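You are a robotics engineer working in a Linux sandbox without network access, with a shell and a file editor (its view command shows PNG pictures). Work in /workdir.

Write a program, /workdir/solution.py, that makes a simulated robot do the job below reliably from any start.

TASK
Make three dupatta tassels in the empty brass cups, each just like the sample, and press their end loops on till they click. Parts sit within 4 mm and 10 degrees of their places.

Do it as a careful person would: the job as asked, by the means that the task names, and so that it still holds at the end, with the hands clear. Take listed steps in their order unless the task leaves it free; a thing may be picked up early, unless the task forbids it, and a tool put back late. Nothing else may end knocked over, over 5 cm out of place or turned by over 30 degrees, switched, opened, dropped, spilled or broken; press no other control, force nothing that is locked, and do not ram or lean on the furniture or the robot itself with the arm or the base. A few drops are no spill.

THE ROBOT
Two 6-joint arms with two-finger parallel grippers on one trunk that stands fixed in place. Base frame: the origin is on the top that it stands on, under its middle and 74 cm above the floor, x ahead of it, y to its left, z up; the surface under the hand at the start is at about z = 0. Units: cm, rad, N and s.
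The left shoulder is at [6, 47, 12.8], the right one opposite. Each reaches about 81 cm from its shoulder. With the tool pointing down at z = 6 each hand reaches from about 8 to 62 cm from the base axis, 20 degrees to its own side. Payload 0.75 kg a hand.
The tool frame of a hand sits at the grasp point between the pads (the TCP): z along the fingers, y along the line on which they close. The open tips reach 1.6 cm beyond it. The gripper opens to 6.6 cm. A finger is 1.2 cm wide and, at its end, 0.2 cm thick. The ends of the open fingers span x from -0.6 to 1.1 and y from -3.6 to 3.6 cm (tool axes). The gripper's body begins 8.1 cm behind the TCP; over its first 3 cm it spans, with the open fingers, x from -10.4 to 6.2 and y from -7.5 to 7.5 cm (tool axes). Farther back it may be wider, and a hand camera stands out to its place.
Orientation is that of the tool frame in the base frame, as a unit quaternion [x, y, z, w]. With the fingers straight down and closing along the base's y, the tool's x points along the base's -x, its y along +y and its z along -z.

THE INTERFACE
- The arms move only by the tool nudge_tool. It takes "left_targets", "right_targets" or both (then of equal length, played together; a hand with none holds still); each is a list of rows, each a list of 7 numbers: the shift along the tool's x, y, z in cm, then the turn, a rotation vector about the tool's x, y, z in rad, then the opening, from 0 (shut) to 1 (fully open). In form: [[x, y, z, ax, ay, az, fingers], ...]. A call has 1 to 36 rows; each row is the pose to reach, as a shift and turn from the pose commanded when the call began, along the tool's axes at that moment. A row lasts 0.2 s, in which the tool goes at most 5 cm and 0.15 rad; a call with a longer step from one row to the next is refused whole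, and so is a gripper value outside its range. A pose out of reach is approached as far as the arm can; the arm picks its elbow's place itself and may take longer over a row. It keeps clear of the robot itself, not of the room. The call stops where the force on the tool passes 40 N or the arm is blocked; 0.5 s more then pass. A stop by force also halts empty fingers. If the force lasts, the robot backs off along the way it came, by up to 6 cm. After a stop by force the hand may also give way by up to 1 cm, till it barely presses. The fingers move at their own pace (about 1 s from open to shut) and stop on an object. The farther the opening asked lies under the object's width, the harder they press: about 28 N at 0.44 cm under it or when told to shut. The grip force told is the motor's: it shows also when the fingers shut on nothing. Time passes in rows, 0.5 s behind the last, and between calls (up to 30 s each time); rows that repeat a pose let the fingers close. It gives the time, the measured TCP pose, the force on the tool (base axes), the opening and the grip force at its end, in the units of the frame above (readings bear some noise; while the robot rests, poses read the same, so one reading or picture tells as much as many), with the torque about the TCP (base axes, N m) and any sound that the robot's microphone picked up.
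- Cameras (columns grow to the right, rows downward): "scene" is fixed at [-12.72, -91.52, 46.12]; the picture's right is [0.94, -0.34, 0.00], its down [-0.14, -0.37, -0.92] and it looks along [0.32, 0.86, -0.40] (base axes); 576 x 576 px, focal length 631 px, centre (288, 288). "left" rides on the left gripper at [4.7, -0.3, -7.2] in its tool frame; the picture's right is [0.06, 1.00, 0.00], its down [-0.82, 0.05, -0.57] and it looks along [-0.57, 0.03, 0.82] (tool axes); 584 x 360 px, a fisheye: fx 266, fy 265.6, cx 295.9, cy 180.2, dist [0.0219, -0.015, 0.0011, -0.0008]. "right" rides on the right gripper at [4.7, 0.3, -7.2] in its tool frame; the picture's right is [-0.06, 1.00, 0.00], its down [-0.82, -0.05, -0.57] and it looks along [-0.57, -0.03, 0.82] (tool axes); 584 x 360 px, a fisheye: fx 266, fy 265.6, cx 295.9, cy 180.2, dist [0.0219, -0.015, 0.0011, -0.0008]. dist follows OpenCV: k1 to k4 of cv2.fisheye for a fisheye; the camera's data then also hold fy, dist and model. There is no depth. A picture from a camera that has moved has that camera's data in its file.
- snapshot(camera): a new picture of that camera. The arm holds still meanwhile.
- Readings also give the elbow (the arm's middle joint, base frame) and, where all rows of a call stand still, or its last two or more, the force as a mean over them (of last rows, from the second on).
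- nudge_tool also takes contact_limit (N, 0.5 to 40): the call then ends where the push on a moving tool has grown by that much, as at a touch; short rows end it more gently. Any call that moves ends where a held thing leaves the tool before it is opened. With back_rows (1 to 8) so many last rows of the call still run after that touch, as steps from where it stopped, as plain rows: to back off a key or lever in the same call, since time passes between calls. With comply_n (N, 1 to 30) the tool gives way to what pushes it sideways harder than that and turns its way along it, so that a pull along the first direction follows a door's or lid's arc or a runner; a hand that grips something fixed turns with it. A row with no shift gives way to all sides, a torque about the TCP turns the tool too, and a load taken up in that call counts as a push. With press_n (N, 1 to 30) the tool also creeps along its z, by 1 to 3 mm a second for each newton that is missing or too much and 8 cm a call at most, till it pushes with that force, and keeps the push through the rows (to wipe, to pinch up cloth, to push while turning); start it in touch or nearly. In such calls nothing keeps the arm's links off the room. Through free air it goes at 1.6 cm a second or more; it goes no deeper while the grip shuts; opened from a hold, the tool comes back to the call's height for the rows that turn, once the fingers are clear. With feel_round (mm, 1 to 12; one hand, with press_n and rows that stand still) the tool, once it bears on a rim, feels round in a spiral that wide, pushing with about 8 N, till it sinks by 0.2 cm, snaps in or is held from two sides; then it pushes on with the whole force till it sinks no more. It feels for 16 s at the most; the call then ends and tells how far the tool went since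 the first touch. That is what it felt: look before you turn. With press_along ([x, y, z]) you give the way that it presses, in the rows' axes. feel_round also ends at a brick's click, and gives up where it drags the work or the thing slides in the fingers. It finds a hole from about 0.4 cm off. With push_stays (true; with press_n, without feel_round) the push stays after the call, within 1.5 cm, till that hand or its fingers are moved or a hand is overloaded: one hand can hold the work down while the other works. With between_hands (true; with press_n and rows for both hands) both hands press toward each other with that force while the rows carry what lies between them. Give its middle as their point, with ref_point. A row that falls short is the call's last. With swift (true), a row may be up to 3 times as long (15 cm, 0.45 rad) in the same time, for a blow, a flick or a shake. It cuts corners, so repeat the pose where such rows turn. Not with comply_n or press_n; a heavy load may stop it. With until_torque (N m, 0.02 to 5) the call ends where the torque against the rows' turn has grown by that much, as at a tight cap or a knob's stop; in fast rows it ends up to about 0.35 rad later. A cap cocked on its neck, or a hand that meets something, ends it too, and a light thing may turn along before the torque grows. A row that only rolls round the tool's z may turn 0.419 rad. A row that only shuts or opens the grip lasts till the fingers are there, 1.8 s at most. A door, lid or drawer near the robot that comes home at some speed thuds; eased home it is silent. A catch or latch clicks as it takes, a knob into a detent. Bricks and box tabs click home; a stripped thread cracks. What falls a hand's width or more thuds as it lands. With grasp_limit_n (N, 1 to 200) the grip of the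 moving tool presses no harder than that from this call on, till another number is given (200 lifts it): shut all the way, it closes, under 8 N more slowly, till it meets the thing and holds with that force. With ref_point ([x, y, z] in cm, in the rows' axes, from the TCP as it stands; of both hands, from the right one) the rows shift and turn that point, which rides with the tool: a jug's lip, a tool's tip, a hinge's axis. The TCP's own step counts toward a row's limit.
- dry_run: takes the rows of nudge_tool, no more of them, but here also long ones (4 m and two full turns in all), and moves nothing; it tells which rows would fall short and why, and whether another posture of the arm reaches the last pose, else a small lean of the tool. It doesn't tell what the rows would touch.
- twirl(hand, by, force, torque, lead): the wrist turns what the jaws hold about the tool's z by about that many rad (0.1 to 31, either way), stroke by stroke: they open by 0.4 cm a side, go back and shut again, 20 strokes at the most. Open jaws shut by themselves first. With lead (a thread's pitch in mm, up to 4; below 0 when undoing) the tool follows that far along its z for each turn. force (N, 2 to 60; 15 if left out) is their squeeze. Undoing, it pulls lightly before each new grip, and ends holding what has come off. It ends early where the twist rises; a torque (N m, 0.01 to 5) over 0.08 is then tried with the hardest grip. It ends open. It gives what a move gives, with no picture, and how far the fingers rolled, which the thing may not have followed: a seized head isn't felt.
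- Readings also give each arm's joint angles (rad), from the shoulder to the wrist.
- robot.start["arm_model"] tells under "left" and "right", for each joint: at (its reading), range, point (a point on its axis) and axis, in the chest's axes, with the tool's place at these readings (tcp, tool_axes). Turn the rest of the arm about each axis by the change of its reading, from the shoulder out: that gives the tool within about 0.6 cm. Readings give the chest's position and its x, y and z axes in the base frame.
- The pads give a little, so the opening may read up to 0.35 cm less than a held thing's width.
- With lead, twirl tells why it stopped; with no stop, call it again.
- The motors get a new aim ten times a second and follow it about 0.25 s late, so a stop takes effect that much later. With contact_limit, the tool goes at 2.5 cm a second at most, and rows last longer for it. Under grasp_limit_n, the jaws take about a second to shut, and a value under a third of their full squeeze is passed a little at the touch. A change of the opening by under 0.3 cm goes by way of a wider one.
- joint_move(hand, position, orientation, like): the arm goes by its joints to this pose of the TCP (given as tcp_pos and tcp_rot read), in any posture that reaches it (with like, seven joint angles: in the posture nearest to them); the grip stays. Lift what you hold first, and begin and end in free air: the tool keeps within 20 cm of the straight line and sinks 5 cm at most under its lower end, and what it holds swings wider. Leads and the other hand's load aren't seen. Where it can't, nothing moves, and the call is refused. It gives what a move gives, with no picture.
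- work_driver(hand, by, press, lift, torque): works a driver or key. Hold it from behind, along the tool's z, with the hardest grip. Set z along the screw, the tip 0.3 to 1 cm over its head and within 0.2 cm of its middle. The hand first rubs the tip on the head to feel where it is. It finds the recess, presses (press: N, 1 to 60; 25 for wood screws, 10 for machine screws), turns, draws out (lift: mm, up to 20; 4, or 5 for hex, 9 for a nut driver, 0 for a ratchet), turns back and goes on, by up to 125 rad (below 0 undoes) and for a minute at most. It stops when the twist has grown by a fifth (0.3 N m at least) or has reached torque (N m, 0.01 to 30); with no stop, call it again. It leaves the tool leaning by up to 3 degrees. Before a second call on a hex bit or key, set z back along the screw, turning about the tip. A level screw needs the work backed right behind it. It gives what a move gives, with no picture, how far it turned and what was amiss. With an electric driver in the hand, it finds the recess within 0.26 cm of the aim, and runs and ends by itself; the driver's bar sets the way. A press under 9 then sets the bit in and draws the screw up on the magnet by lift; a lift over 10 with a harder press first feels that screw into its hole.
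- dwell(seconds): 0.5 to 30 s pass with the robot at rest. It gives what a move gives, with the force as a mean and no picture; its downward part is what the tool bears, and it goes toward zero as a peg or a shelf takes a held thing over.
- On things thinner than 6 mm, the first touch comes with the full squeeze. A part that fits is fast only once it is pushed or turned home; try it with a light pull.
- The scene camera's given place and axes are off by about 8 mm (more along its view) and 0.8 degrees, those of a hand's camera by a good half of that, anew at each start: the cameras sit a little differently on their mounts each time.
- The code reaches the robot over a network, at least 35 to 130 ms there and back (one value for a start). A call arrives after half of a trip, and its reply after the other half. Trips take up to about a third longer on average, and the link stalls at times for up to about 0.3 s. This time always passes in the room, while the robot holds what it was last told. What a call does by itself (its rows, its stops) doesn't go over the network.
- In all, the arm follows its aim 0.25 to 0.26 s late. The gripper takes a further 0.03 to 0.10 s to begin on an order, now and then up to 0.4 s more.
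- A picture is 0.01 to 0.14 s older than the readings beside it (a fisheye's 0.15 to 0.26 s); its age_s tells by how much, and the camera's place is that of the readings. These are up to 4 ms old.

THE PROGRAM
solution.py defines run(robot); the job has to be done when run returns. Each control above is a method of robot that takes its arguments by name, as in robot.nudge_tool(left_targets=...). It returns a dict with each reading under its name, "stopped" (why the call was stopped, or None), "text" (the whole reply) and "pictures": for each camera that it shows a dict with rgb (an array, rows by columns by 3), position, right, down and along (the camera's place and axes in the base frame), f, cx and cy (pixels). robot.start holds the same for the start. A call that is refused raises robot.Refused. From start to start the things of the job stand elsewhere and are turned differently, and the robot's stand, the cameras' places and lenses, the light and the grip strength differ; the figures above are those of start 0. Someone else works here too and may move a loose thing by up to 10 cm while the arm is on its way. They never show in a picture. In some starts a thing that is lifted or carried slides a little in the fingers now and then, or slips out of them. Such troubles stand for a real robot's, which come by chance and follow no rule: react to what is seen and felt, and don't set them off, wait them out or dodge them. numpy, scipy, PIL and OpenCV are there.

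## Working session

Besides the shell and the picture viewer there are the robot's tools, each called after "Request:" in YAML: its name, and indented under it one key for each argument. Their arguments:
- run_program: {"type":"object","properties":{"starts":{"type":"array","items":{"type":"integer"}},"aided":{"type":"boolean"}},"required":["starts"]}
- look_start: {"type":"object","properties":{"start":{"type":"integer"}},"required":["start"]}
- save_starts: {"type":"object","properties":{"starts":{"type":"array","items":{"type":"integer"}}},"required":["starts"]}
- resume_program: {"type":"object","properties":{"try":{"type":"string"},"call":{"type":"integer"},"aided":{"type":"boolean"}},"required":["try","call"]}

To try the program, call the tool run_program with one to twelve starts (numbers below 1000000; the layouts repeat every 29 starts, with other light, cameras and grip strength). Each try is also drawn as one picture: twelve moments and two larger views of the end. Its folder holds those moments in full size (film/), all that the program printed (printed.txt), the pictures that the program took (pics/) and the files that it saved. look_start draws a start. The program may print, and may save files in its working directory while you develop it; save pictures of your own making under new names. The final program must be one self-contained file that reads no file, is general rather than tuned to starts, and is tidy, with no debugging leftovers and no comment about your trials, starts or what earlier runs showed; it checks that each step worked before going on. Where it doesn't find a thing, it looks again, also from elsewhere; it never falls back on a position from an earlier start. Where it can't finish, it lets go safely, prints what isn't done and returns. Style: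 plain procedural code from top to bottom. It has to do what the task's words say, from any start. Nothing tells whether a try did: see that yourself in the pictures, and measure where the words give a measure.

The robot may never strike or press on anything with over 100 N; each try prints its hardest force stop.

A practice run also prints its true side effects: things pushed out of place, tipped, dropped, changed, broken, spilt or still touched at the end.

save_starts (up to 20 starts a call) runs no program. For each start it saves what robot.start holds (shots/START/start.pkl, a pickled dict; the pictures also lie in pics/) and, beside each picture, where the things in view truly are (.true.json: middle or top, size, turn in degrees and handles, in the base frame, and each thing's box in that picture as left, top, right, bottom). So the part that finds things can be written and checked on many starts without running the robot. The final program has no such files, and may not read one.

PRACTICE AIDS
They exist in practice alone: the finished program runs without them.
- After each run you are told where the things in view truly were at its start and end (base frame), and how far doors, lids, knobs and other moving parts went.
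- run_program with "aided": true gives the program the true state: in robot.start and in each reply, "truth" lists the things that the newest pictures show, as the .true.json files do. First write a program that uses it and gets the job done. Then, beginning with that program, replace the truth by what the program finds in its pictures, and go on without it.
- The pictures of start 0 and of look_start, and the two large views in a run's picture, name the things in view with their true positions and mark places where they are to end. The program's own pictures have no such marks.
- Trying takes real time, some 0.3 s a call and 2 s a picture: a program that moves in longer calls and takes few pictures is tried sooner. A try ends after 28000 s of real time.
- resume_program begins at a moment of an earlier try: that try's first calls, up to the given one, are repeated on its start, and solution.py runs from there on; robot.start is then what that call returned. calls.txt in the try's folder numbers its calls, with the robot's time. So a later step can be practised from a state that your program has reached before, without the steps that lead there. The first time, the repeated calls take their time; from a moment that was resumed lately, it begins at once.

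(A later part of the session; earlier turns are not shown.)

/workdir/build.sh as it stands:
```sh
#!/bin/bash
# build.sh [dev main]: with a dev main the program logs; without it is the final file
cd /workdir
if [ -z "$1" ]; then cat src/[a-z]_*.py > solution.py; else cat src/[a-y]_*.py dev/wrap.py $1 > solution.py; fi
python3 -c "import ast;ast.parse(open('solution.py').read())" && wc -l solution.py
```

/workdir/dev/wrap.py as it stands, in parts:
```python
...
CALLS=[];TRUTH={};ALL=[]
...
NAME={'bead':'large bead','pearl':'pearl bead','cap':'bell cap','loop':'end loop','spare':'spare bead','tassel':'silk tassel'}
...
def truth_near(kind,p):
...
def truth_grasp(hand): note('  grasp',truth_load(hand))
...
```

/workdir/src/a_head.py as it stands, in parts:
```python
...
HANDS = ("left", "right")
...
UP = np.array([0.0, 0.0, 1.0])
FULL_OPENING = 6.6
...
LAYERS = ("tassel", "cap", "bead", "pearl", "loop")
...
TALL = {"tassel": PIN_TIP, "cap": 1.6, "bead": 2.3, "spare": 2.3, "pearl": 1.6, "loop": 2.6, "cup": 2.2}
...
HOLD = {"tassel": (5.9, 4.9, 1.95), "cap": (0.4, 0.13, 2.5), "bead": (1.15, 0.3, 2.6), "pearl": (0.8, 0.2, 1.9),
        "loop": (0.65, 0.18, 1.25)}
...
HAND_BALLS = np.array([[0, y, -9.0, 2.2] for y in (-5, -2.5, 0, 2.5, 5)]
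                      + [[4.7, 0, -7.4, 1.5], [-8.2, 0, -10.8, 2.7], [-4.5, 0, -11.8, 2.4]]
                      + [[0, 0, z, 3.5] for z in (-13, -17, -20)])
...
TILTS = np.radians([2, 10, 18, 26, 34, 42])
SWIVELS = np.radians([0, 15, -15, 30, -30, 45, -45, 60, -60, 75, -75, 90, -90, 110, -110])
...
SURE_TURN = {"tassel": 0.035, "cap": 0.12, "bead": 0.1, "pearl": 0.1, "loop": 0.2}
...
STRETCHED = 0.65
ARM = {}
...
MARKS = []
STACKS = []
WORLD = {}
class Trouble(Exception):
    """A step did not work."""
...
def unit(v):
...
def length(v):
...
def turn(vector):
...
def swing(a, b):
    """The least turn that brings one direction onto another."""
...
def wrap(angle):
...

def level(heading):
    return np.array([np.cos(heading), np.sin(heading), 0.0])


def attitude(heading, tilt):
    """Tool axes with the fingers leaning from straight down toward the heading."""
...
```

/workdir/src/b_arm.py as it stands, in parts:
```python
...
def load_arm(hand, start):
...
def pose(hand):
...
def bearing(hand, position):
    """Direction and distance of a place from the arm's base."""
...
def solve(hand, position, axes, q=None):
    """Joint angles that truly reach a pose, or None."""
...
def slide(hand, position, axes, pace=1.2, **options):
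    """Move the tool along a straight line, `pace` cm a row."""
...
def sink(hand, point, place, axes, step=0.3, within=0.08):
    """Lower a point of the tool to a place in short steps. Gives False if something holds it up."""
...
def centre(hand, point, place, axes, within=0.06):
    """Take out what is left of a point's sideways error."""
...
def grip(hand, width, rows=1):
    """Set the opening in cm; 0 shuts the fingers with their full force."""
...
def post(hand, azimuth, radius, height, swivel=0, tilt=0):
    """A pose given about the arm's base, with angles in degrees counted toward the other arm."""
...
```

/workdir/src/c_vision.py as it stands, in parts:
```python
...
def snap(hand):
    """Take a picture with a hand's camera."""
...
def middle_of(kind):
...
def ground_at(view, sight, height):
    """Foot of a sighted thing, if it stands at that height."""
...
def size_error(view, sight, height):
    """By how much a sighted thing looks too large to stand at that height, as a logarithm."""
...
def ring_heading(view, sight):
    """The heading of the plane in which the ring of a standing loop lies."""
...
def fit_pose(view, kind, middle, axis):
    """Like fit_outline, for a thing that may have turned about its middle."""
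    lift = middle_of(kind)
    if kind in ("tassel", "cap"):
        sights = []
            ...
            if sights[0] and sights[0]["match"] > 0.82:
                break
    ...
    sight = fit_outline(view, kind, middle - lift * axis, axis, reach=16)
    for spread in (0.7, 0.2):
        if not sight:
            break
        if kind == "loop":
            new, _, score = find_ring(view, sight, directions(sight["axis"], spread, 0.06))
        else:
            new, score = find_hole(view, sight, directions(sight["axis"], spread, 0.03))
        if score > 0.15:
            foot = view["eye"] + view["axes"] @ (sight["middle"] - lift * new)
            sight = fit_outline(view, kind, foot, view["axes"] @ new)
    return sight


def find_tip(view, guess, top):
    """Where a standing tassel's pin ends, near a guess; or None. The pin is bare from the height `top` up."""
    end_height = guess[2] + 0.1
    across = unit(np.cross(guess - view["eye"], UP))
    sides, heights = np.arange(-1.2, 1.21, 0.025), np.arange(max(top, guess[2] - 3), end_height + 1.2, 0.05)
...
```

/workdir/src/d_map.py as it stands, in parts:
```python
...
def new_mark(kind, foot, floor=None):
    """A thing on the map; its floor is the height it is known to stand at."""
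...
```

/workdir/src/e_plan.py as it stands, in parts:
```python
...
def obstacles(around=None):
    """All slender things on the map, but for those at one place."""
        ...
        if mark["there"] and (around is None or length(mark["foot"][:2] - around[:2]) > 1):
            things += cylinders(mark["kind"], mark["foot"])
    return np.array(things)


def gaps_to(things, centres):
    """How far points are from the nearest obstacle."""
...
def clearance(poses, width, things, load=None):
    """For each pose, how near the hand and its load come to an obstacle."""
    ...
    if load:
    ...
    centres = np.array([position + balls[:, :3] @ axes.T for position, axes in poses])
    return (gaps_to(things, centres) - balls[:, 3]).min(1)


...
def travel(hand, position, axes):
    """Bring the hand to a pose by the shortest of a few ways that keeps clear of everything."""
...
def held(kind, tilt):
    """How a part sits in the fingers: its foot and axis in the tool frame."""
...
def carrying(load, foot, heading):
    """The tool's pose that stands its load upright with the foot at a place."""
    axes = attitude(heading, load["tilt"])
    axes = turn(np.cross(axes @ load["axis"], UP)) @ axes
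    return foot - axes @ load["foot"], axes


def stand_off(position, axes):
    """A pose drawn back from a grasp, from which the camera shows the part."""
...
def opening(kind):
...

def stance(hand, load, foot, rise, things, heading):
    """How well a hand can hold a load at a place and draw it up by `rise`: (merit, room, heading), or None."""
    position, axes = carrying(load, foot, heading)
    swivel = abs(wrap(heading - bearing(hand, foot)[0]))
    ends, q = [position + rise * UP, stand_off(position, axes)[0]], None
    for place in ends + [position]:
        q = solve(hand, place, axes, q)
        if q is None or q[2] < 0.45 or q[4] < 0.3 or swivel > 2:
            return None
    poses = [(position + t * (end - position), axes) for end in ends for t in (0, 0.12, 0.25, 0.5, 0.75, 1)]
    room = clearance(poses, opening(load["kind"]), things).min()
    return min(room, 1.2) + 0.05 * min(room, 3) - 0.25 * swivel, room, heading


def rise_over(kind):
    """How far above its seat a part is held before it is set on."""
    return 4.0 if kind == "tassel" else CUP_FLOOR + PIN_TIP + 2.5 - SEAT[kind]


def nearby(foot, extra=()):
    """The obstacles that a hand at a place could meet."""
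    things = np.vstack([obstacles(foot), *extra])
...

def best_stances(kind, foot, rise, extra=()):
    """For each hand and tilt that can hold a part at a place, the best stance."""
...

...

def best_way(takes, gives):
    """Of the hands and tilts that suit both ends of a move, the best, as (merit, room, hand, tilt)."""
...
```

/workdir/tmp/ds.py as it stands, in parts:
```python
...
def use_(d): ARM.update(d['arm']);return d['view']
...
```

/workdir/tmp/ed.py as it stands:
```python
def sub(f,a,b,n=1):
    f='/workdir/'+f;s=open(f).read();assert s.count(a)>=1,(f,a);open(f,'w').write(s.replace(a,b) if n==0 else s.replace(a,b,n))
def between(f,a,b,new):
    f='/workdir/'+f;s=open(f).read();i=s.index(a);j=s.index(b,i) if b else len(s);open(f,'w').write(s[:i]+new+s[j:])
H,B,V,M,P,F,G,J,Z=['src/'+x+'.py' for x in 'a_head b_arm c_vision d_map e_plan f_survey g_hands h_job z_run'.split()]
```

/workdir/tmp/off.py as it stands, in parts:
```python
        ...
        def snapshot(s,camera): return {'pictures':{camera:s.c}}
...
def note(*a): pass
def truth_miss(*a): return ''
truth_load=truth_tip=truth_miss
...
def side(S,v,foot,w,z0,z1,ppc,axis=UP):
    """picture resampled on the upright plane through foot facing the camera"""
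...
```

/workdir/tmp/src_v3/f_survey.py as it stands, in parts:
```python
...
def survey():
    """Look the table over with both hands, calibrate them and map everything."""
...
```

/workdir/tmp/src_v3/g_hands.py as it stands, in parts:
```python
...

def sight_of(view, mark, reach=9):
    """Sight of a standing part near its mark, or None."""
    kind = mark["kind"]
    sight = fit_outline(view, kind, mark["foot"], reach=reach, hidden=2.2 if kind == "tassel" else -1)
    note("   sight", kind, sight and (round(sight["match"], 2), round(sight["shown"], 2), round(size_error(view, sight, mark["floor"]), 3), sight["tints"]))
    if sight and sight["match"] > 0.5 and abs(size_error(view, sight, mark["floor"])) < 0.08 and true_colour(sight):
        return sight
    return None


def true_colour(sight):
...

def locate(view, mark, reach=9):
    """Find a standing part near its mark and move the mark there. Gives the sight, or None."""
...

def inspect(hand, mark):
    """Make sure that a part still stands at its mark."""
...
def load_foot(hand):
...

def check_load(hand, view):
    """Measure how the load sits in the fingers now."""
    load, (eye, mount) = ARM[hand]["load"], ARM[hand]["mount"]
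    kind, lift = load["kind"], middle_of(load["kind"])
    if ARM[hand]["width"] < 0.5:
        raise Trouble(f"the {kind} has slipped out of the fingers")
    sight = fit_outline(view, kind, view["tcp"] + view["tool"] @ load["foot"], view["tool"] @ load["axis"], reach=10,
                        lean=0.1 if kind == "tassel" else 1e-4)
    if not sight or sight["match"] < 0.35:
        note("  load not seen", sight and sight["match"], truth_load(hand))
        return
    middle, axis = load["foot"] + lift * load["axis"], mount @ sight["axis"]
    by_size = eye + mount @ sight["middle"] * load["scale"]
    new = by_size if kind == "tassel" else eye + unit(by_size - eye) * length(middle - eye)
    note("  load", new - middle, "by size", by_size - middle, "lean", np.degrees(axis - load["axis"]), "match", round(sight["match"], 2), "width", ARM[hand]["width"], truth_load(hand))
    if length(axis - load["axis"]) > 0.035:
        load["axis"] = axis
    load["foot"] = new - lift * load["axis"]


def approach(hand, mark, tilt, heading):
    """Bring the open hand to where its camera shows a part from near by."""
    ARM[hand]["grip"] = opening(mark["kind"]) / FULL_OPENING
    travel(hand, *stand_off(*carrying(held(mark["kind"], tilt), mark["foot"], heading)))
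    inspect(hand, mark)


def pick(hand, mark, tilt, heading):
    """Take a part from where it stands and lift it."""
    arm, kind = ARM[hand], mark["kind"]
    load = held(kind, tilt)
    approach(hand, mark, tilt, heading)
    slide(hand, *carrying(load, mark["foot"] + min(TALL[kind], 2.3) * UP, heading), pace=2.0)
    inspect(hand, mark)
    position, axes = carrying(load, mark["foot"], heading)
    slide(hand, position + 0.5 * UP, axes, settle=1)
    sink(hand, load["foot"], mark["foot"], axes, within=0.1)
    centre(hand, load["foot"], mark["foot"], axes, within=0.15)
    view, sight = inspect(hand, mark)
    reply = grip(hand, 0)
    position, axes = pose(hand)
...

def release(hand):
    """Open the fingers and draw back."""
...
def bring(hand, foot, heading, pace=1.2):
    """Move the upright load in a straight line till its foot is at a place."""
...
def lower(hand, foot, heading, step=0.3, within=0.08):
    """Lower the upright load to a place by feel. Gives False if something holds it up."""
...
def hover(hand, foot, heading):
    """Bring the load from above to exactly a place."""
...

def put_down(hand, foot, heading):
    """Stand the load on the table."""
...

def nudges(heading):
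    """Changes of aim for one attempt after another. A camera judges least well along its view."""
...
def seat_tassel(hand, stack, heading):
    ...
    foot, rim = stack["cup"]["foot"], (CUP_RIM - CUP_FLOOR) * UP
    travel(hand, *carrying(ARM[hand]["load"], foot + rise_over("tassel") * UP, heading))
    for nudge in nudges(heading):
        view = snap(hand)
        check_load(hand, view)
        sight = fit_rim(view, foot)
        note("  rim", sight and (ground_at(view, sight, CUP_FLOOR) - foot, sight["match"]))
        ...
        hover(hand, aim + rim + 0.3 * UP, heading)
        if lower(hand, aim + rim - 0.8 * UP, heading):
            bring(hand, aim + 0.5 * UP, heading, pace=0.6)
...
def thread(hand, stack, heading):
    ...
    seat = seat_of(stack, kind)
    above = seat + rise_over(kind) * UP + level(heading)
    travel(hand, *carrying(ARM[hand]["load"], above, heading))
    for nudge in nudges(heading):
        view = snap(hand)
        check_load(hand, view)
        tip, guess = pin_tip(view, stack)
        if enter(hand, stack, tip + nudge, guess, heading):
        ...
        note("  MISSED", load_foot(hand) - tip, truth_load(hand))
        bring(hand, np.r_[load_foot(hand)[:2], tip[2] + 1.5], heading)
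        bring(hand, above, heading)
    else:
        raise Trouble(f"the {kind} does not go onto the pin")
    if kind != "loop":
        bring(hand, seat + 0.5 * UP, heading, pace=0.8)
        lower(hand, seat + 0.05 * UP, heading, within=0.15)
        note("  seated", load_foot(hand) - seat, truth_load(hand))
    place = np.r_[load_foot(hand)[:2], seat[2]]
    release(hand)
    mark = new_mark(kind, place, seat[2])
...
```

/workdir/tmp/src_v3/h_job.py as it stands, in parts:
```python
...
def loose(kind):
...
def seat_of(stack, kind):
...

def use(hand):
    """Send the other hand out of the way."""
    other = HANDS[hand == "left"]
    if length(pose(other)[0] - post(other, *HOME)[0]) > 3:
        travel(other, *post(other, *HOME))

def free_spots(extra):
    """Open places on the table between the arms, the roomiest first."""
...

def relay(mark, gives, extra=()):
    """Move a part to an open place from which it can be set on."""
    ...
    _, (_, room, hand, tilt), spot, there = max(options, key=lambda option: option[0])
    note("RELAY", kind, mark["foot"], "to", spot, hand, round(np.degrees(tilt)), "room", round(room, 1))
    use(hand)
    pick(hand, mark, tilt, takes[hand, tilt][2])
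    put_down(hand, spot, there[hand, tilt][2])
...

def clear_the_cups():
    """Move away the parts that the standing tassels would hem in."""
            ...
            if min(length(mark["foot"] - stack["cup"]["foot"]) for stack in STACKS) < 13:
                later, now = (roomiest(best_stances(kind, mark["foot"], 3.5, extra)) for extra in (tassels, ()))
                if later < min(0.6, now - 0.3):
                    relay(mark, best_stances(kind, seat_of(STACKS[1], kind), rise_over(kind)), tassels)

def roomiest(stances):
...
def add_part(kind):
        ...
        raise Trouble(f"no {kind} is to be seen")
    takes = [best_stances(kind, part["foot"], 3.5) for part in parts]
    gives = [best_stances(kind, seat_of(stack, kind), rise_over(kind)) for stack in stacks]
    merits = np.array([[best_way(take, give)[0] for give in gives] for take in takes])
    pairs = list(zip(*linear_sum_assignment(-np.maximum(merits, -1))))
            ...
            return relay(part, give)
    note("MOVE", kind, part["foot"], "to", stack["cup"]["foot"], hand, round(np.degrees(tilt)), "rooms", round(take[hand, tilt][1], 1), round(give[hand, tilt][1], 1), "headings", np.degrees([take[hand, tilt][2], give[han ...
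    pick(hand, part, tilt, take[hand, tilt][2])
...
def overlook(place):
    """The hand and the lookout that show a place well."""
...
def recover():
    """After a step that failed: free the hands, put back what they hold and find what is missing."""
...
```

View /workdir/tmp/a.png

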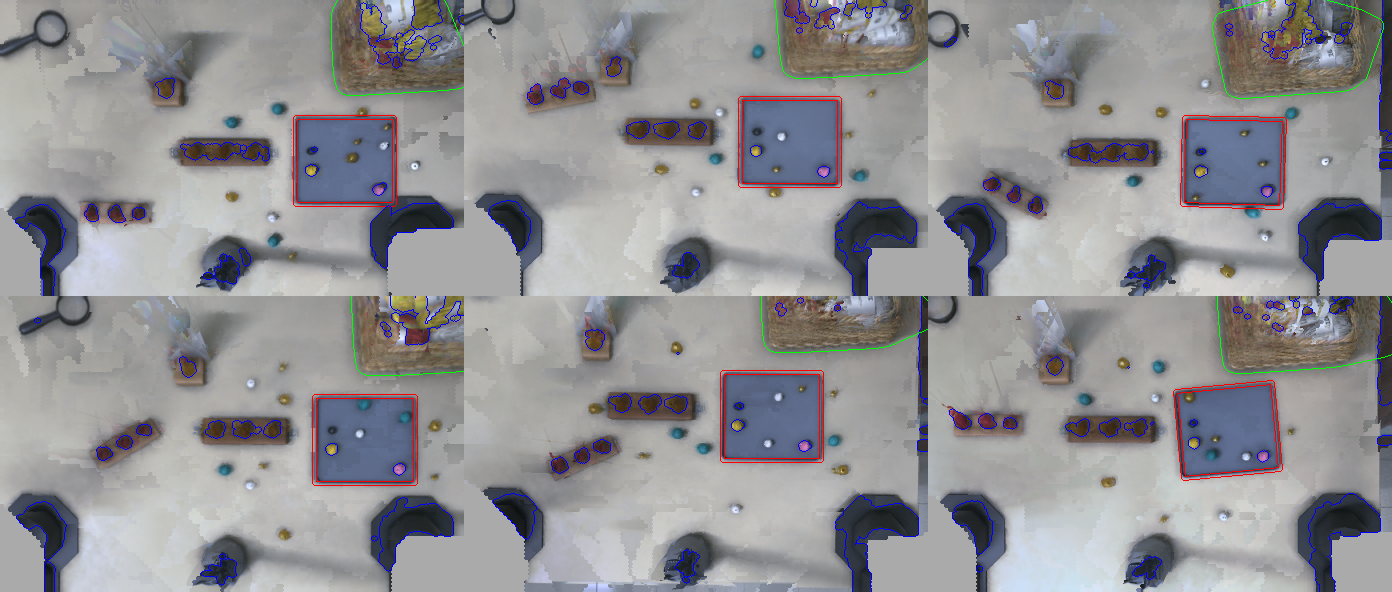

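```bash
cd /workdir; cat > tmp/e2.py <<'E'
from ed import *
sub(P,'''    return (gaps_to(things, centres) - balls[:, 3]).min(1)
''','''    body = slice(2 * len(finger), 2 * len(finger) + len(HAND_BALLS))
    gaps = gaps_to(things, centres)
    gaps[:, body] = np.minimum(gaps[:, body], centres[:, body, 2])
    return (gaps - balls[:, 3]).min(1)
''')
sub(P,'''    axes = turn(np.cross(axes @ load["axis"], UP)) @ axes
''','''    axes = swing(axes @ load["axis"], UP) @ axes
''')
between(P,'def stance(','def rise_over','''def stance(hand, load, foot, rise, things, heading):
    """How well a hand can hold a load at a place and draw it up by `rise`: (merit, room, heading), or None."""
    position, axes = carrying(load, foot, heading)
    swivel = abs(wrap(heading - bearing(hand, foot)[0]))
    ends, q, elbow = [position + rise * UP, stand_off(position, axes)[0]], None, STRETCHED
    for place in ends + [position]:
        q = solve(hand, place, axes, q)
        if q is None or q[2] < 0.45 or q[4] < 0.3 or swivel > 2:
            return None
        elbow = min(elbow, q[2])
    poses = [(position + t * (end - position), axes) for end in ends for t in (0, 0.12, 0.25, 0.5, 0.75, 1)]
    room = clearance(poses, opening(load["kind"]), things).min()
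    return min(room, 1.2) + 0.05 * min(room, 3) - 0.25 * swivel - 3 * (STRETCHED - elbow), room, heading


def straddles(heading, ring):
    """Whether fingers with that heading pass on either side of a loop's ring, so that they can't catch in it."""
    return ring is None or abs(np.cos(heading - ring)) > 0.64


''')
between(P,'def best_stances(','def best_way','''def best_stances(kind, foot, rise, extra=(), ring=None):
    """For each hand and tilt that can hold a part at a place, the best stance."""
    things, found = nearby(foot, extra), {}
    for hand in HANDS:
        for tilt in TILTS:
            for swivel in SWIVELS:
                merit, heading = found.get((hand, tilt), (-np.inf,))[0], bearing(hand, foot)[0] + swivel
                if merit < 1.3 - 0.25 * abs(swivel) and straddles(heading, ring):
                    option = stance(hand, held(kind, tilt), foot, rise, things, heading)
                    if option and option[0] > merit:
                        found[hand, tilt] = option
    return found


def turning_stances(mark, foot, ways):
    """Like best_stances for both ends of a move that turns a loop's ring along the row of cups, as the sample's is."""
    takes, gives, here, there = {}, {}, nearby(mark["foot"]), nearby(foot)
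    for hand, tilt in ways:
        load, pairs = held("loop", tilt), []
        for heading in bearing(hand, foot)[0] + SWIVELS[:13]:
            give = straddles(heading, WORLD["row"]) and stance(hand, load, foot, rise_over("loop"), there, heading)
            for half in (0, np.pi) if give else ():
                pairs.append((stance(hand, load, mark["foot"], 3.5, here, heading + mark["ring"] - WORLD["row"] + half), give))
        pairs = [pair for pair in pairs if pair[0]]
        if pairs:
            takes[hand, tilt], gives[hand, tilt] = max(pairs, key=lambda pair: pair[0][0] + pair[1][0])
    return takes, gives


''')
between(G,'def locate(','def inspect','''def locate(view, mark):
    """Find a standing part near its mark and move the mark there. Gives the sight, or None."""
    sight = sight_of(view, mark)
    if sight:
        foot = ground_at(view, sight, mark["floor"])
        note("  located", foot - mark["foot"], truth_miss(mark["kind"], foot))
        mark["foot"] = foot
    return sight


''')
sub(G,'def sight_of(view, mark, reach=9):','def sight_of(view, mark):')
sub(G,'reach=reach, hidden','reach=14, hidden')
sub(G,'''    if sight and sight["match"] > 0.5 and abs(size_error(view, sight, mark["floor"])) < 0.08 and true_colour(sight):
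        return sight
    return None
''','''    plain = sight and sight["match"] > 0.53 and sight["shown"] > 0.35 * (kind == "pearl") and true_colour(sight)
    return sight if plain and abs(size_error(view, sight, mark["floor"])) < 0.08 else None
''')
between(G,'def check_load(','def release','''def check_load(hand, view):
    """Measure how the load sits in the fingers now. Gives True if it has turned much."""
    load, (eye, mount) = ARM[hand]["load"], ARM[hand]["mount"]
    kind, lift = load["kind"], middle_of(load["kind"])
    if ARM[hand]["width"] < 0.5:
        raise Trouble(f"the {kind} has slipped out of the fingers")
    middle = load["foot"] + lift * load["axis"]
    sight = fit_pose(view, kind, view["tcp"] + view["tool"] @ middle, view["tool"] @ load["axis"])
    if not sight or sight["match"] < 0.45:
        note("  LOAD NOT SEEN", sight and sight["match"], truth_load(hand))
        return False
    ray, axis = mount @ unit(sight["middle"]), mount @ sight["axis"]
    new, turned = eye + ray * length(middle - eye), length(axis - load["axis"])
    leeway = 1.0 if kind == "tassel" else 1.5 * max(length(new - middle) - 0.06, 0)
    new += ray * np.clip(length(sight["middle"]) * load["scale"] - length(middle - eye), -leeway, leeway)
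    note("  load", new - middle, "lean", np.degrees(axis - load["axis"]), "match", round(sight["match"], 2), "width", ARM[hand]["width"], truth_load(hand))
    if turned > SURE_TURN[kind]:
        load["axis"] = axis
    if turned > max(SURE_TURN[kind], 0.1): note("TURNED", kind, round(np.degrees(turned)), truth_load(hand))
    load["foot"] = new - lift * load["axis"]
    return turned > max(SURE_TURN[kind], 0.1)


def approach(hand, mark, tilt, heading):
    """Bring the open hand to where its camera shows a part from near by."""
    ARM[hand]["grip"] = opening(mark["kind"]) / FULL_OPENING
    travel(hand, *stand_off(*carrying(held(mark["kind"], tilt), mark["foot"], heading)))
    view, sight = inspect(hand, mark)
    if mark["kind"] == "loop" and "ring" not in mark:
        mark["ring"] = ring_heading(view, sight)


def pick(hand, mark, tilt, heading):
    """Take a part from where it stands and lift it."""
    arm, kind = ARM[hand], mark["kind"]
    load = held(kind, tilt)
    approach(hand, mark, tilt, heading)
    slide(hand, *carrying(load, mark["foot"] + min(TALL[kind], 2.3) * UP, heading), pace=2.0)
    view, sight = inspect(hand, mark)
    if kind == "loop":
        planned, mark["ring"] = mark["ring"], ring_heading(view, sight)
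        note("  ring", np.degrees([planned, mark["ring"]]), truth_near(kind, mark["foot"]))
        if abs(np.sin(mark["ring"] - planned)) > 0.3:
            raise Trouble("a loop's ring stands otherwise than it seemed")
    position, axes = carrying(load, mark["foot"], heading)
    slide(hand, position + 0.5 * UP, axes, settle=1)
    sink(hand, load["foot"], mark["foot"], axes, within=0.1)
    centre(hand, load["foot"], mark["foot"], axes, within=0.15)
    view, sight = inspect(hand, mark)
    reply = grip(hand, 0)
    position, axes = pose(hand)
    note("  gripped", arm["width"], reply[hand + "_finger_force"], "off", axes.T @ (mark["foot"] - position) - load["foot"], "moved", position - view["tcp"])
    if abs(arm["width"] - HOLD[kind][2]) > 0.4:
        grip(hand, opening(kind))
        raise Trouble(f"the fingers did not close on the {kind}")
    load["scale"] = np.exp(size_error(view, sight, mark["floor"]))
    load["foot"], load["axis"] = view["tool"].T @ (mark["foot"] - view["tcp"]), axes.T @ UP
    load["foot"][1] = -HOLD[kind][0] * load["axis"][1]
    load["from"], load["heading"], load["ring"] = mark["foot"], heading, mark.get("ring", 0) - heading
    arm["load"], mark["there"] = load, False
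    truth_grasp(hand)
    slide(hand, position + 3.5 * UP, axes, pace=1.5)
    check_load(hand, snap(hand))


def heading_for(hand, foot, rise, heading):
    """The heading to set the load on with: the planned one, unless the load has turned too far for that."""
    load, things = ARM[hand]["load"], nearby(foot)
    if length(load["axis"] - held(load["kind"], load["tilt"])["axis"]) < 0.1:
        return heading
    options = filter(None, (stance(hand, load, foot, rise, things, heading + swivel) for swivel in SWIVELS[:9]))
    merit, room, best = max(options, key=lambda option: option[0] - 0.5 * abs(option[2] - heading), default=(-9, -9, 0))
    note("  refit", round(merit, 1), round(room, 1), np.degrees(best - heading))
    if room < -0.3:
        raise Trouble(f"the {load['kind']} has turned too far in the fingers")
    return best


def carry(hand, foot, rise, heading):
    """Carry the load till it hangs upright above a place. Gives its heading and a picture from there."""
    for _ in range(3):
        heading = heading_for(hand, foot, rise, heading)
        travel(hand, *carrying(ARM[hand]["load"], foot + rise * UP, heading))
        view = snap(hand)
        if not check_load(hand, view):
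            break
    return heading, view


''')
between(G,'def put_down(','def nudges','''def ease_in(hand, foot, heading):
    """Lower the load into a hollow. Where it catches on the edge, try a little to each side."""
    shifts = [0 * UP] + [0.2 * level(heading + k * np.pi / 2) for k in (2, 0, 1, 3)]
    return any(lower(hand, foot + shift, heading) for shift in shifts)


def put_down(hand, foot, heading):
    """Stand the load on the table, or a tassel in its rack. Gives its new mark."""
    kind = ARM[hand]["load"]["kind"]
    heading, _ = carry(hand, foot, 3.5, heading)
    if kind == "tassel":
        hover(hand, foot + 2.4 * UP, heading)
        ease_in(hand, foot + 1.2 * UP, heading)
    bring(hand, foot + 0.6 * UP, heading)
    lower(hand, foot, heading)
    release(hand)
    mark = new_mark(kind, foot, foot[2])
    inspect(hand, mark)
    return mark


''')
sub(G,'''    travel(hand, *carrying(ARM[hand]["load"], foot + rise_over("tassel") * UP, heading))
    for nudge in nudges(heading):
        view = snap(hand)
        check_load(hand, view)
''','''    for nudge in nudges(heading)[:4]:
        heading, view = carry(hand, foot, rise_over("tassel"), heading)
''')
sub(G,'if lower(hand, aim + rim - 0.8 * UP, heading):','if ease_in(hand, aim + rim - 0.8 * UP, heading):')
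sub(G,'''    above = seat + rise_over(kind) * UP + level(heading)
    travel(hand, *carrying(ARM[hand]["load"], above, heading))
    for nudge in nudges(heading):
        view = snap(hand)
        check_load(hand, view)
''','''    for nudge in nudges(heading):
        heading, view = carry(hand, seat + 0.99 * level(heading), rise_over(kind), heading)
''')
sub(G,'''        bring(hand, np.r_[load_foot(hand)[:2], tip[2] + 1.5], heading)
        bring(hand, above, heading)
''','''        bring(hand, np.r_[load_foot(hand)[:2], tip[2] + 2.3], heading)
''')
sub(G,'''    if kind != "loop":
        inspect(hand, mark)
    else:
        locate(snap(hand), mark)
        note("  ring", np.degrees(mark.get("ring", 0) - WORLD["row"]), truth_near(kind, place))
''','''    if kind == "loop":
        locate(snap(hand), mark)
        note("  ring", np.degrees(WORLD["row"]), truth_near(kind, place))
    else:
        inspect(hand, mark)
''')
sub(P,'> 1):\n            things +=','> 1.2):\n            things +=')
sub(G,'0.99 * level(heading)','level(heading)')
# job
between(J,'def relay(','def clear_the_cups','''def takes_of(mark, extra=()):
    return best_stances(mark["kind"], mark["foot"], 3.5, extra, mark.get("ring"))


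def gives_of(stack, kind):
    return best_stances(kind, seat_of(stack, kind), rise_over(kind), ring=WORLD["row"] if kind == "loop" else None)


def study_ring(mark):
    """Look at a loop from near by, to learn how its ring stands."""
    takes = takes_of(mark)
    _, _, hand, tilt = best_way(takes, takes)
    use(hand)
    approach(hand, mark, tilt, takes[hand, tilt][2])


def relay(mark, gives, extra=()):
    """Move a part to an open place from which it can be set on."""
    kind, options = mark["kind"], []
    if kind == "loop" and "ring" not in mark:
        study_ring(mark)
    takes = takes_of(mark)
    for spot in free_spots(extra):
        there = best_stances(kind, spot, 3.5, extra)
        first, second = best_way(takes, there), best_way(there, gives)
        options.append((first[0] + second[0], first, spot, there))
        if first[1] > min(0.8, roomiest(takes) - 0.2) and second[1] > 0.8:
            break
    _, (_, room, hand, tilt), spot, there = max(options, key=lambda option: option[0])
    note("RELAY", kind, mark["foot"], "to", spot, hand, round(np.degrees(tilt)), "room", round(room, 1))
    use(hand)
    pick(hand, mark, tilt, takes[hand, tilt][2])
    put_down(hand, spot, there[hand, tilt][2])["relayed"] = True


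''')
sub(J,'''(roomiest(best_stances(kind, mark["foot"], 3.5, extra)) for extra in (tassels, ()))''','''(roomiest(takes_of(mark, extra)) for extra in (tassels, ()))''')
sub(J,'''relay(mark, best_stances(kind, seat_of(STACKS[1], kind), rise_over(kind)), tassels)''','''relay(mark, gives_of(STACKS[1], kind), tassels)''')
sub(J,'''    takes = [best_stances(kind, part["foot"], 3.5) for part in parts]
    gives = [best_stances(kind, seat_of(stack, kind), rise_over(kind)) for stack in stacks]
''','''    takes, gives = [takes_of(part) for part in parts], [gives_of(stack, kind) for stack in stacks]
''')
between(J,'''    use(hand)
    if kind == "loop":
        if "ring" not in part:''','    note("MOVE"','''    if kind == "loop":
        if "ring" not in part:
            use(hand)
            approach(hand, part, tilt, take[hand, tilt][2])
        turning = turning_stances(part, seat_of(stack, kind), give.keys())
        if best_way(*turning)[1] >= least:
            take, give = turning
        elif not part.get("relayed"):
            return relay(part, give)
        else:
            take = takes_of(part)
        _, room, hand, tilt = best_way(take, give)
    use(hand)
''')
sub(J,'''def use(hand):
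    """Send the other hand out of the way."""
''','''def use(hand):
    """Send the other hand out of the way."""
    if hand is None:
        raise Trouble("neither hand can get at the part")
''')
sub(J,'''    note("RELAY", kind, mark["foot"], "to", spot, hand, round(np.degrees(tilt)), "room", round(room, 1))
    use(hand)
''','''    use(hand)
    note("RELAY", kind, mark["foot"], "to", spot, hand, round(np.degrees(tilt)), "room", round(room, 1))
''')
E
cd tmp; python3 e2.py; cat > r2.py <<'E'
from ds import *
rng=np.random.default_rng(0)
for kind in('cap','bead','pearl','loop'):
    D=pickle.load(open(f'/workdir/tmp/ds_{kind}.pkl','rb'));D=[d for d in D if d['held'] and d['foot'][2]>1.5 and not 8<d['foot'][2]<14.8]
    R=[];t=time.process_time()
    for d in D:
        v=use_(d)
        for k in range(2):
            a0=turn(level(rng.uniform(0,7))*.4*k)@UP
            s=fit_pose(v,kind,d['foot']+UP*middle_of(kind)+k*.2*level(rng.uniform(0,7)),a0)
            if s: R.append([k,np.degrees(np.arccos((v['axes']@s['axis'])[2]))-d['tilt'],s['match']])
    R=np.array(R)
    for k in(0,1): print(kind,k,len(D),(R[:,0]==k).sum(),np.percentile(abs(R[R[:,0]==k,1]),[50,90,100]),np.percentile(R[R[:,0]==k,2],[0,10,50]),round((time.process_time()-t)/len(R),2))
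E
python3 r2.py
```

```text
cap 0 36 36 [1.15 3.11 7.07] [0.67 0.77 0.86] 0.03
cap 1 36 36 [1.31 5.09 9.75] [0.68 0.79 0.86] 0.03
bead 0 38 38 [0.93 2.83 3.68] [0.85 0.89 0.98] 0.06
bead 1 38 38 [0.95 2.86 3.66] [0.85 0.89 0.98] 0.06
pearl 0 19 19 [1.42 4.06 5.46] [0.85 0.92 0.98] 0.07
pearl 1 19 19 [1.42 4.03 5.47] [0.85 0.92 0.98] 0.07
loop 0 12 12 [2.9  5.62 6.36] [0.82 0.95 1.  ] 0.12
loop 1 12 12 [ 2.38  8.9  62.  ] [0.72 0.83 0.98] 0.12
```

```bash
cd /workdir; sed -i 's/for spread in (0.7, 0.2):/for spread in (0.6, 0.15):/' src/c_vision.py; cat > dev/e5.py <<'E'
DEV_SETBACKS=4
def main(robot):
    WORLD['robot']=robot;rng=np.random.default_rng(int(robot.start['right_tcp_pos'][0]*100)%1000)
    for h in HANDS: load_arm(h,robot.start)
    survey()
    T0=[t for c in CALLS for t in c[2].get('truth',[])]
    G=np.median([np.array(min([t['centre'] for t in T0 if t['name']==NAME[m['kind']]],key=lambda c:length(c-m['foot'])))-m['foot'] for m in MARKS if m['kind'] in LAYERS[1:] and m['there']],0)*[1,1,0]
    known=[np.array(t['centre']) for t in T0];WORLD['drops']=[]
    def fresh(kind):
        T=[t for t in WORLD['truth'] if t['name']==NAME[kind] and min(length(np.array(t['centre'])-k) for k in known)>.3]
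        return T[0] if T else None
    for kind in ('tassel','loop','cap','bead','pearl','loop','cap','bead','pearl'):
      try:
        takes=[(m,takes_of(m)) for m in loose(kind)];m,take=max(takes,key=lambda a:best_way(a[1],a[1])[0])
        _,_,hand,tilt=best_way(take,take);use(hand);pick(hand,m,tilt,take[hand,tilt][2])
        spots=free_spots(());spots=[s for s in spots if 25<bearing(hand,s)[1]<55] or spots;spot=spots[rng.integers(min(len(spots),8))];z=rng.uniform(5,16);hd=bearing(hand,spot)[0];d=level(rng.uniform(0,7))
        L=ARM[hand]['load'];travel(hand,*carrying(L,spot+z*UP-4*d,hd))
        r0=robot.r.nudge_tool
        def hack(**k):
            rows=k[hand+'_targets']
            for r in rows[1:]: r[6]=opening(kind)/6.6
            return r0(**k)
        class R2:
            def __getattr__(s,n): return hack if n=='nudge_tool' else getattr(real,n)
        real=robot.r;robot.r=R2()
        try: slide(hand,*carrying(L,spot+z*UP+4*d,hd),pace=2.0)
        except Trouble as e: print(e)
        robot.r=real;ARM[hand]['load']=None;grip(hand,opening(kind),8)
        t=None
        for hh,sp in [overlook(spot+s) for s in [0*UP]+[12*level(k*np.pi/2) for k in range(4)]]:
            use(hh);travel(hh,*post(hh,*sp));WORLD['tag']=('over',kind,len(WORLD['drops']));snap(hh);t=fresh(kind)
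            if t: break
        if not t: robot.snapshot(camera='scene');t=fresh(kind)
        print('DROP',kind,'at',spot,round(z,1),'dir',d,'->',t and (np.array(t['centre'])-G-spot,t['tilt'],t['yaw']))
        WORLD['drops'].append((kind,t,G))
        if not t: continue
        c=np.array(t['centre'])-G;known.append(np.array(t['centre']))
        if c[2]<0: continue
        WORLD['fixtures'].append([c[0],c[1],7 if kind=='tassel' else 1.3,2.7])
        n=0;hand=min(HANDS,key=lambda h:abs(bearing(h,c)[1]-38));use(hand)
        for sw,tilt,back in ((0,.1,7),(1.2,.4,7),(-1.2,.4,7),(0,-.55,3),(.6,.8,3),(-.6,-.5,3)):
            axes=attitude(bearing(hand,c)[0]+sw,tilt);p=c-back*axes[:,2]+2*UP
            if solve(hand,p,axes) is not None and clearance([(p,axes)],3,obstacles())[0]>.7:
                travel(hand,p,axes);WORLD['tag']=('near',kind,len(WORLD['drops'])-1);snap(hand);n+=1
        WORLD['tag']=None;print('views',n)
      except Trouble as e:
        print('TROUBLE',e);recover()
E
./build.sh dev/e5.py
```

```text
1849 solution.py
```

Request:
run_program:
  starts: [0,4,7,11,22]
  aided: true

```text
start 0: the program ran to its end; ended at 599 s after 323 calls; force stops 0; side effects: none; picture: runs/016_start0/film.png
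truly, at the start (base frame, cm): silk tassel middle [12.7, 33.3, 7.2], turned -92.0 degrees; bell cap middle [37.8, -34.5, 0.8], turned 45.0 degrees; large bead middle [5.5, -12.2, 1.2], turned -20.0 degrees; pearl bead middle [24.2, -47.6, 0.8], turned 19.0 degrees; silk tassel middle [12.5, 27.5, 7.2], turned -92.0 degrees; bell cap middle [26.3, -31.9, 1.2], turned 71.0 degrees; large bead middle [38.4, -13.4, 1.2], turned 138.0 degrees; pearl bead middle [29.2, -39.7, 1.2], turned -141.0 degrees; silk tassel middle [12.3, 21.7, 7.2], turned -92.0 degrees; bell cap middle [16.3, -1.9, 0.8], turned -82.0 degrees; large bead middle [35.0, -1.9, 1.2], turned -129.0 degrees; pearl bead middle [11.3, -12.0, 0.8], turned 1.0 degrees; end loop middle [30.2, -33.0, 1.7], turned -71.0 degrees; end loop middle [33.8, -40.5, 1.7], turned -132.0 degrees; end loop middle [1.5, -16.7, 1.3], turned 129.0 degrees; magnifying glass middle [56.5, 48.0, 0.9], turned -65.0 degrees
truly, at the end (base frame, cm): silk tassel middle [21.2, 18.2, 6.4], turned -91.0 degrees; bell cap middle [37.8, -34.5, 0.8], turned 45.0 degrees; large bead middle [48.5, -14.7, 1.2], turned -76.0 degrees; pearl bead middle [10.7, -8.2, 0.8], turned 58.0 degrees; silk tassel middle [12.5, 27.5, 7.2], turned -92.0 degrees; bell cap middle [38.6, -7.8, 0.8], turned 140.0 degrees; large bead middle [11.6, -5.2, 1.2], turned 166.0 degrees; pearl bead middle [29.2, -39.7, 1.2], turned -141.0 degrees; silk tassel middle [12.3, 21.7, 7.2], turned -92.0 degrees; bell cap middle [12.9, 1.8, 0.8], turned -87.0 degrees; large bead middle [35.0, -1.9, 1.2], turned -129.0 degrees; pearl bead middle [18.0, 2.7, 0.8], turned 23.0 degrees; end loop middle [30.2, -33.0, 1.7], turned -71.0 degrees; end loop middle [33.8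, -40.5, 1.7], turned -132.0 degrees; end loop middle [19.6, -11.6, 1.3], turned 104.0 degrees; spare bead middle [23.1, -21.6, 1.6], turned -90.0 degrees

start 4: the program ran to its end; ended at 575 s after 291 calls; force stops 0; side effects: none; picture: runs/016_start4/film.png
truly, at the start (base frame, cm): silk tassel middle [12.5, 34.7, 7.2], turned -78.0 degrees; bell cap middle [19.7, -26.1, 1.2], turned -29.0 degrees; large bead middle [15.5, -6.3, 1.2], turned 62.0 degrees; pearl bead middle [34.2, -48.6, 0.8], turned -130.0 degrees; silk tassel middle [13.7, 29.0, 7.2], turned -78.0 degrees; bell cap middle [9.4, -8.6, 0.8], turned -148.0 degrees; large bead middle [39.5, -14.2, 1.2], turned 0.0 degrees; pearl bead middle [34.9, -7.9, 0.8], turned 53.0 degrees; silk tassel middle [14.9, 23.3, 7.2], turned -78.0 degrees; bell cap middle [7.0, -23.2, 0.8], turned 172.0 degrees; large bead middle [41.3, -5.2, 1.2], turned 70.0 degrees; pearl bead middle [25.0, -36.9, 1.2], turned -118.0 degrees; end loop middle [33.2, -34.8, 1.7], turned -160.0 degrees; end loop middle [38.4, -49.7, 1.3], turned -12.0 degrees; end loop middle [14.4, -2.0, 1.3], turned 63.0 degrees; spare bead middle [19.1, -38.6, 1.6], turned -91.0 degrees
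truly, at the end (base frame, cm): silk tassel middle [21.6, 18.7, 1.0], turned -20.0 degrees; bell cap middle [46.1, -10.6, 0.8], turned -49.0 degrees; large bead middle [39.0, -7.3, 1.3], turned -162.0 degrees; pearl bead middle [15.8, -10.7, 0.8], turned -53.0 degrees; silk tassel middle [13.7, 29.0, 7.2], turned -78.0 degrees; bell cap middle [9.4, -8.6, 0.8], turned -148.0 degrees; large bead middle [16.4, 0.3, 1.3], turned 147.0 degrees; pearl bead middle [34.9, -7.9, 0.8], turned 53.0 degrees; silk tassel middle [14.9, 23.3, 7.2], turned -78.0 degrees; bell cap middle [39.7, -9.8, 0.8], turned -126.0 degrees; large bead middle [42.2, -5.4, 1.2], turned 62.0 degrees; pearl bead middle [13.3, 6.1, 0.9], turned -98.0 degrees; end loop middle [12.9, -11.3, 0.6], turned -89.0 degrees; end loop middle [17.8, 2.6, 1.3], turned 88.0 degrees; end loop middle [14.4, -2.0, 1.3], turned 63.0 degrees; spare bead middle [24.2, -21.9, 1.6], turned -91.0 degrees

start 7: the program ran to its end; ended at 487 s after 281 calls; force stops 0; side effects: none; picture: runs/016_start7/film.png
truly, at the start (base frame, cm): silk tassel middle [26.3, 30.1, 7.2], turned -58.0 degrees; large bead middle [36.0, -44.7, 1.6], turned 136.0 degrees; pearl bead middle [32.1, -33.6, 1.2], turned -112.0 degrees; silk tassel middle [29.3, 25.2, 7.2], turned -58.0 degrees; bell cap middle [34.3, -52.7, 0.8], turned 177.0 degrees; large bead middle [22.8, 0.0, 1.2], turned 133.0 degrees; pearl bead middle [19.0, -6.3, 0.8], turned -26.0 degrees; silk tassel middle [32.4, 20.3, 7.2], turned -58.0 degrees; bell cap middle [40.9, -14.9, 0.8], turned 80.0 degrees; large bead middle [39.2, -34.4, 1.6], turned 17.0 degrees; pearl bead middle [44.6, -6.3, 0.8], turned -37.0 degrees; end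 loop middle [48.7, -14.3, 1.3], turned 76.0 degrees; end loop middle [21.2, -52.4, 1.3], turned -82.0 degrees; end loop middle [23.8, -9.5, 1.3], turned 155.0 degrees; spare bead middle [32.9, -26.6, 1.2], turned -90.0 degrees; spare bead middle [28.1, -26.6, 1.6], turned -90.0 degrees
truly, at the end (base frame, cm): silk tassel middle [11.0, 2.7, 1.0], turned -5.0 degrees; bell cap middle [27.2, -14.7, 0.9], turned 12.0 degrees; large bead middle [36.0, -44.7, 1.6], turned 136.0 degrees; pearl bead middle [32.1, -33.6, 1.2], turned -112.0 degrees; silk tassel middle [29.3, 25.2, 7.2], turned -58.0 degrees; bell cap middle [23.8, -9.1, 0.8], turned -123.0 degrees; large bead middle [16.2, 3.6, 1.2], turned -21.0 degrees; silk tassel middle [32.4, 20.3, 7.2], turned -58.0 degrees; bell cap middle [40.9, -14.9, 0.8], turned 80.0 degrees; large bead middle [23.5, -14.9, 1.2], turned -132.0 degrees; pearl bead middle [7.6, 16.6, 0.8], turned 121.0 degrees; end loop middle [14.1, -14.3, 1.3], turned 128.0 degrees; end loop middle [21.2, -52.4, 1.3], turned -82.0 degrees; end loop middle [17.3, 21.3, 1.3], turned 147.0 degrees; spare bead middle [23.3, -43.4, 1.6], turned -90.0 degrees; bead tray middle [30.5, -35.0, 0.6], turned -90.0 degrees

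start 11: the program ran to its end; ended at 661 s after 331 calls; force stops 0; side effects: none; picture: runs/016_start11/film.png
truly, at the start (base frame, cm): silk tassel middle [23.6, 31.7, 7.2], turned -89.0 degrees; bell cap middle [30.2, -10.8, 0.8], turned -52.0 degrees; large bead middle [39.6, -46.3, 1.2], turned 160.0 degrees; pearl bead middle [53.1, -12.6, 0.8], turned -111.0 degrees; silk tassel middle [23.7, 25.9, 7.2], turned -89.0 degrees; bell cap middle [47.7, 2.4, 0.8], turned 2.0 degrees; large bead middle [17.9, -36.4, 1.2], turned 126.0 degrees; pearl bead middle [49.8, -8.2, 0.8], turned -128.0 degrees; silk tassel middle [23.8, 20.1, 7.2], turned -89.0 degrees; bell cap middle [9.0, -17.6, 0.8], turned -152.0 degrees; large bead middle [26.6, -26.5, 1.6], turned -112.0 degrees; pearl bead middle [22.3, -48.2, 0.8], turned 9.0 degrees; end loop middle [47.8, -32.9, 1.3], turned 25.0 degrees; end loop middle [48.6, -39.1, 1.3], turned -122.0 degrees; end loop middle [40.0, -32.3, 1.7], turned 57.0 degrees; spare bead middle [33.1, -21.6, 1.6], turned -90.0 degrees
truly, at the end (base frame, cm): silk tassel middle [15.8, 1.3, 1.0], turned -47.0 degrees; bell cap middle [29.5, -1.7, 0.8], turned -47.0 degrees; large bead middle [18.1, -14.6, 1.2], turned -158.0 degrees; pearl bead middle [16.9, -0.3, 0.9], turned -58.0 degrees; silk tassel middle [23.7, 25.9, 7.2], turned -88.0 degrees; bell cap middle [47.7, 2.4, 0.8], turned 2.0 degrees; large bead middle [17.9, -36.4, 1.2], turned 126.0 degrees; pearl bead middle [13.2, -22.5, 0.8], turned -64.0 degrees; silk tassel middle [23.8, 20.1, 7.2], turned -88.0 degrees; bell cap middle [24.6, -5.4, 0.8], turned -168.0 degrees; large bead middle [25.9, -15.4, 1.2], turned -62.0 degrees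; pearl bead middle [22.3, -48.2, 0.8], turned 9.0 degrees; end loop middle [47.8, -32.9, 1.3], turned 25.0 degrees; end loop middle [27.3, 0.7, 1.3], turned -75.0 degrees; end loop middle [18.5, -9.9, 1.3], turned 112.0 degrees; spare bead middle [33.1, -21.6, 1.6], turned -90.0 degrees

start 22: the program ran to its end; ended at 512 s after 266 calls; force stops 0; side effects: none; picture: runs/016_start22/film.png
truly, at the start (base frame, cm): silk tassel middle [33.7, 46.7, 7.2], turned -90.0 degrees; bell cap middle [40.7, -9.4, 1.2], turned -69.0 degrees; large bead middle [26.1, -15.0, 1.6], turned 91.0 degrees; pearl bead middle [25.8, -23.7, 1.2], turned 155.0 degrees; silk tassel middle [33.7, 40.9, 7.2], turned -90.0 degrees; bell cap middle [19.2, 10.9, 0.8], turned 136.0 degrees; large bead middle [48.1, -1.7, 1.2], turned 130.0 degrees; pearl bead middle [40.5, -0.9, 0.8], turned -18.0 degrees; silk tassel middle [33.7, 35.1, 7.2], turned -90.0 degrees; bell cap middle [49.5, 7.2, 0.8], turned -160.0 degrees; large bead middle [40.0, 16.5, 1.2], turned -113.0 degrees; pearl bead middle [10.8, -18.1, 0.8], turned 68.0 degrees; end loop middle [30.1, -16.0, 1.7], turned -63.0 degrees; end loop middle [32.1, -34.8, 1.3], turned -70.0 degrees; end loop middle [10.0, -2.9, 1.3], turned 86.0 degrees; spare bead middle [33.9, -10.2, 1.2], turned -85.0 degrees
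truly, at the end (base frame, cm): silk tassel middle [25.6, -3.2, 1.2], turned -131.0 degrees; bell cap middle [8.7, -7.3, 0.8], turned -7.0 degrees; large bead middle [26.1, -15.1, 1.6], turned 91.0 degrees; pearl bead middle [25.8, -23.7, 1.2], turned 155.0 degrees; silk tassel middle [33.7, 40.9, 7.2], turned -90.0 degrees; bell cap middle [19.2, 10.9, 0.8], turned 136.0 degrees; large bead middle [4.3, -3.1, 1.3], turned -69.0 degrees; pearl bead middle [13.8, 3.5, 0.8], turned -45.0 degrees; silk tassel middle [33.7, 35.1, 7.2], turned -90.0 degrees; bell cap middle [15.7, 0.4, 0.9], turned -59.0 degrees; large bead middle [20.0, 19.6, 1.2], turned -134.0 degrees; pearl bead middle [23.2, -17.6, 1.2], turned 36.0 degrees; end loop middle [30.1, -16.0, 1.7], turned -63.0 degrees; end loop middle [12.5, -15.5, 0.7], turned 66.0 degrees; spare bead middle [29.2, -10.7, 1.6], turned -85.0 degrees; spare bead middle [33.9, -10.2, 1.2], turned -85.0 degrees
```

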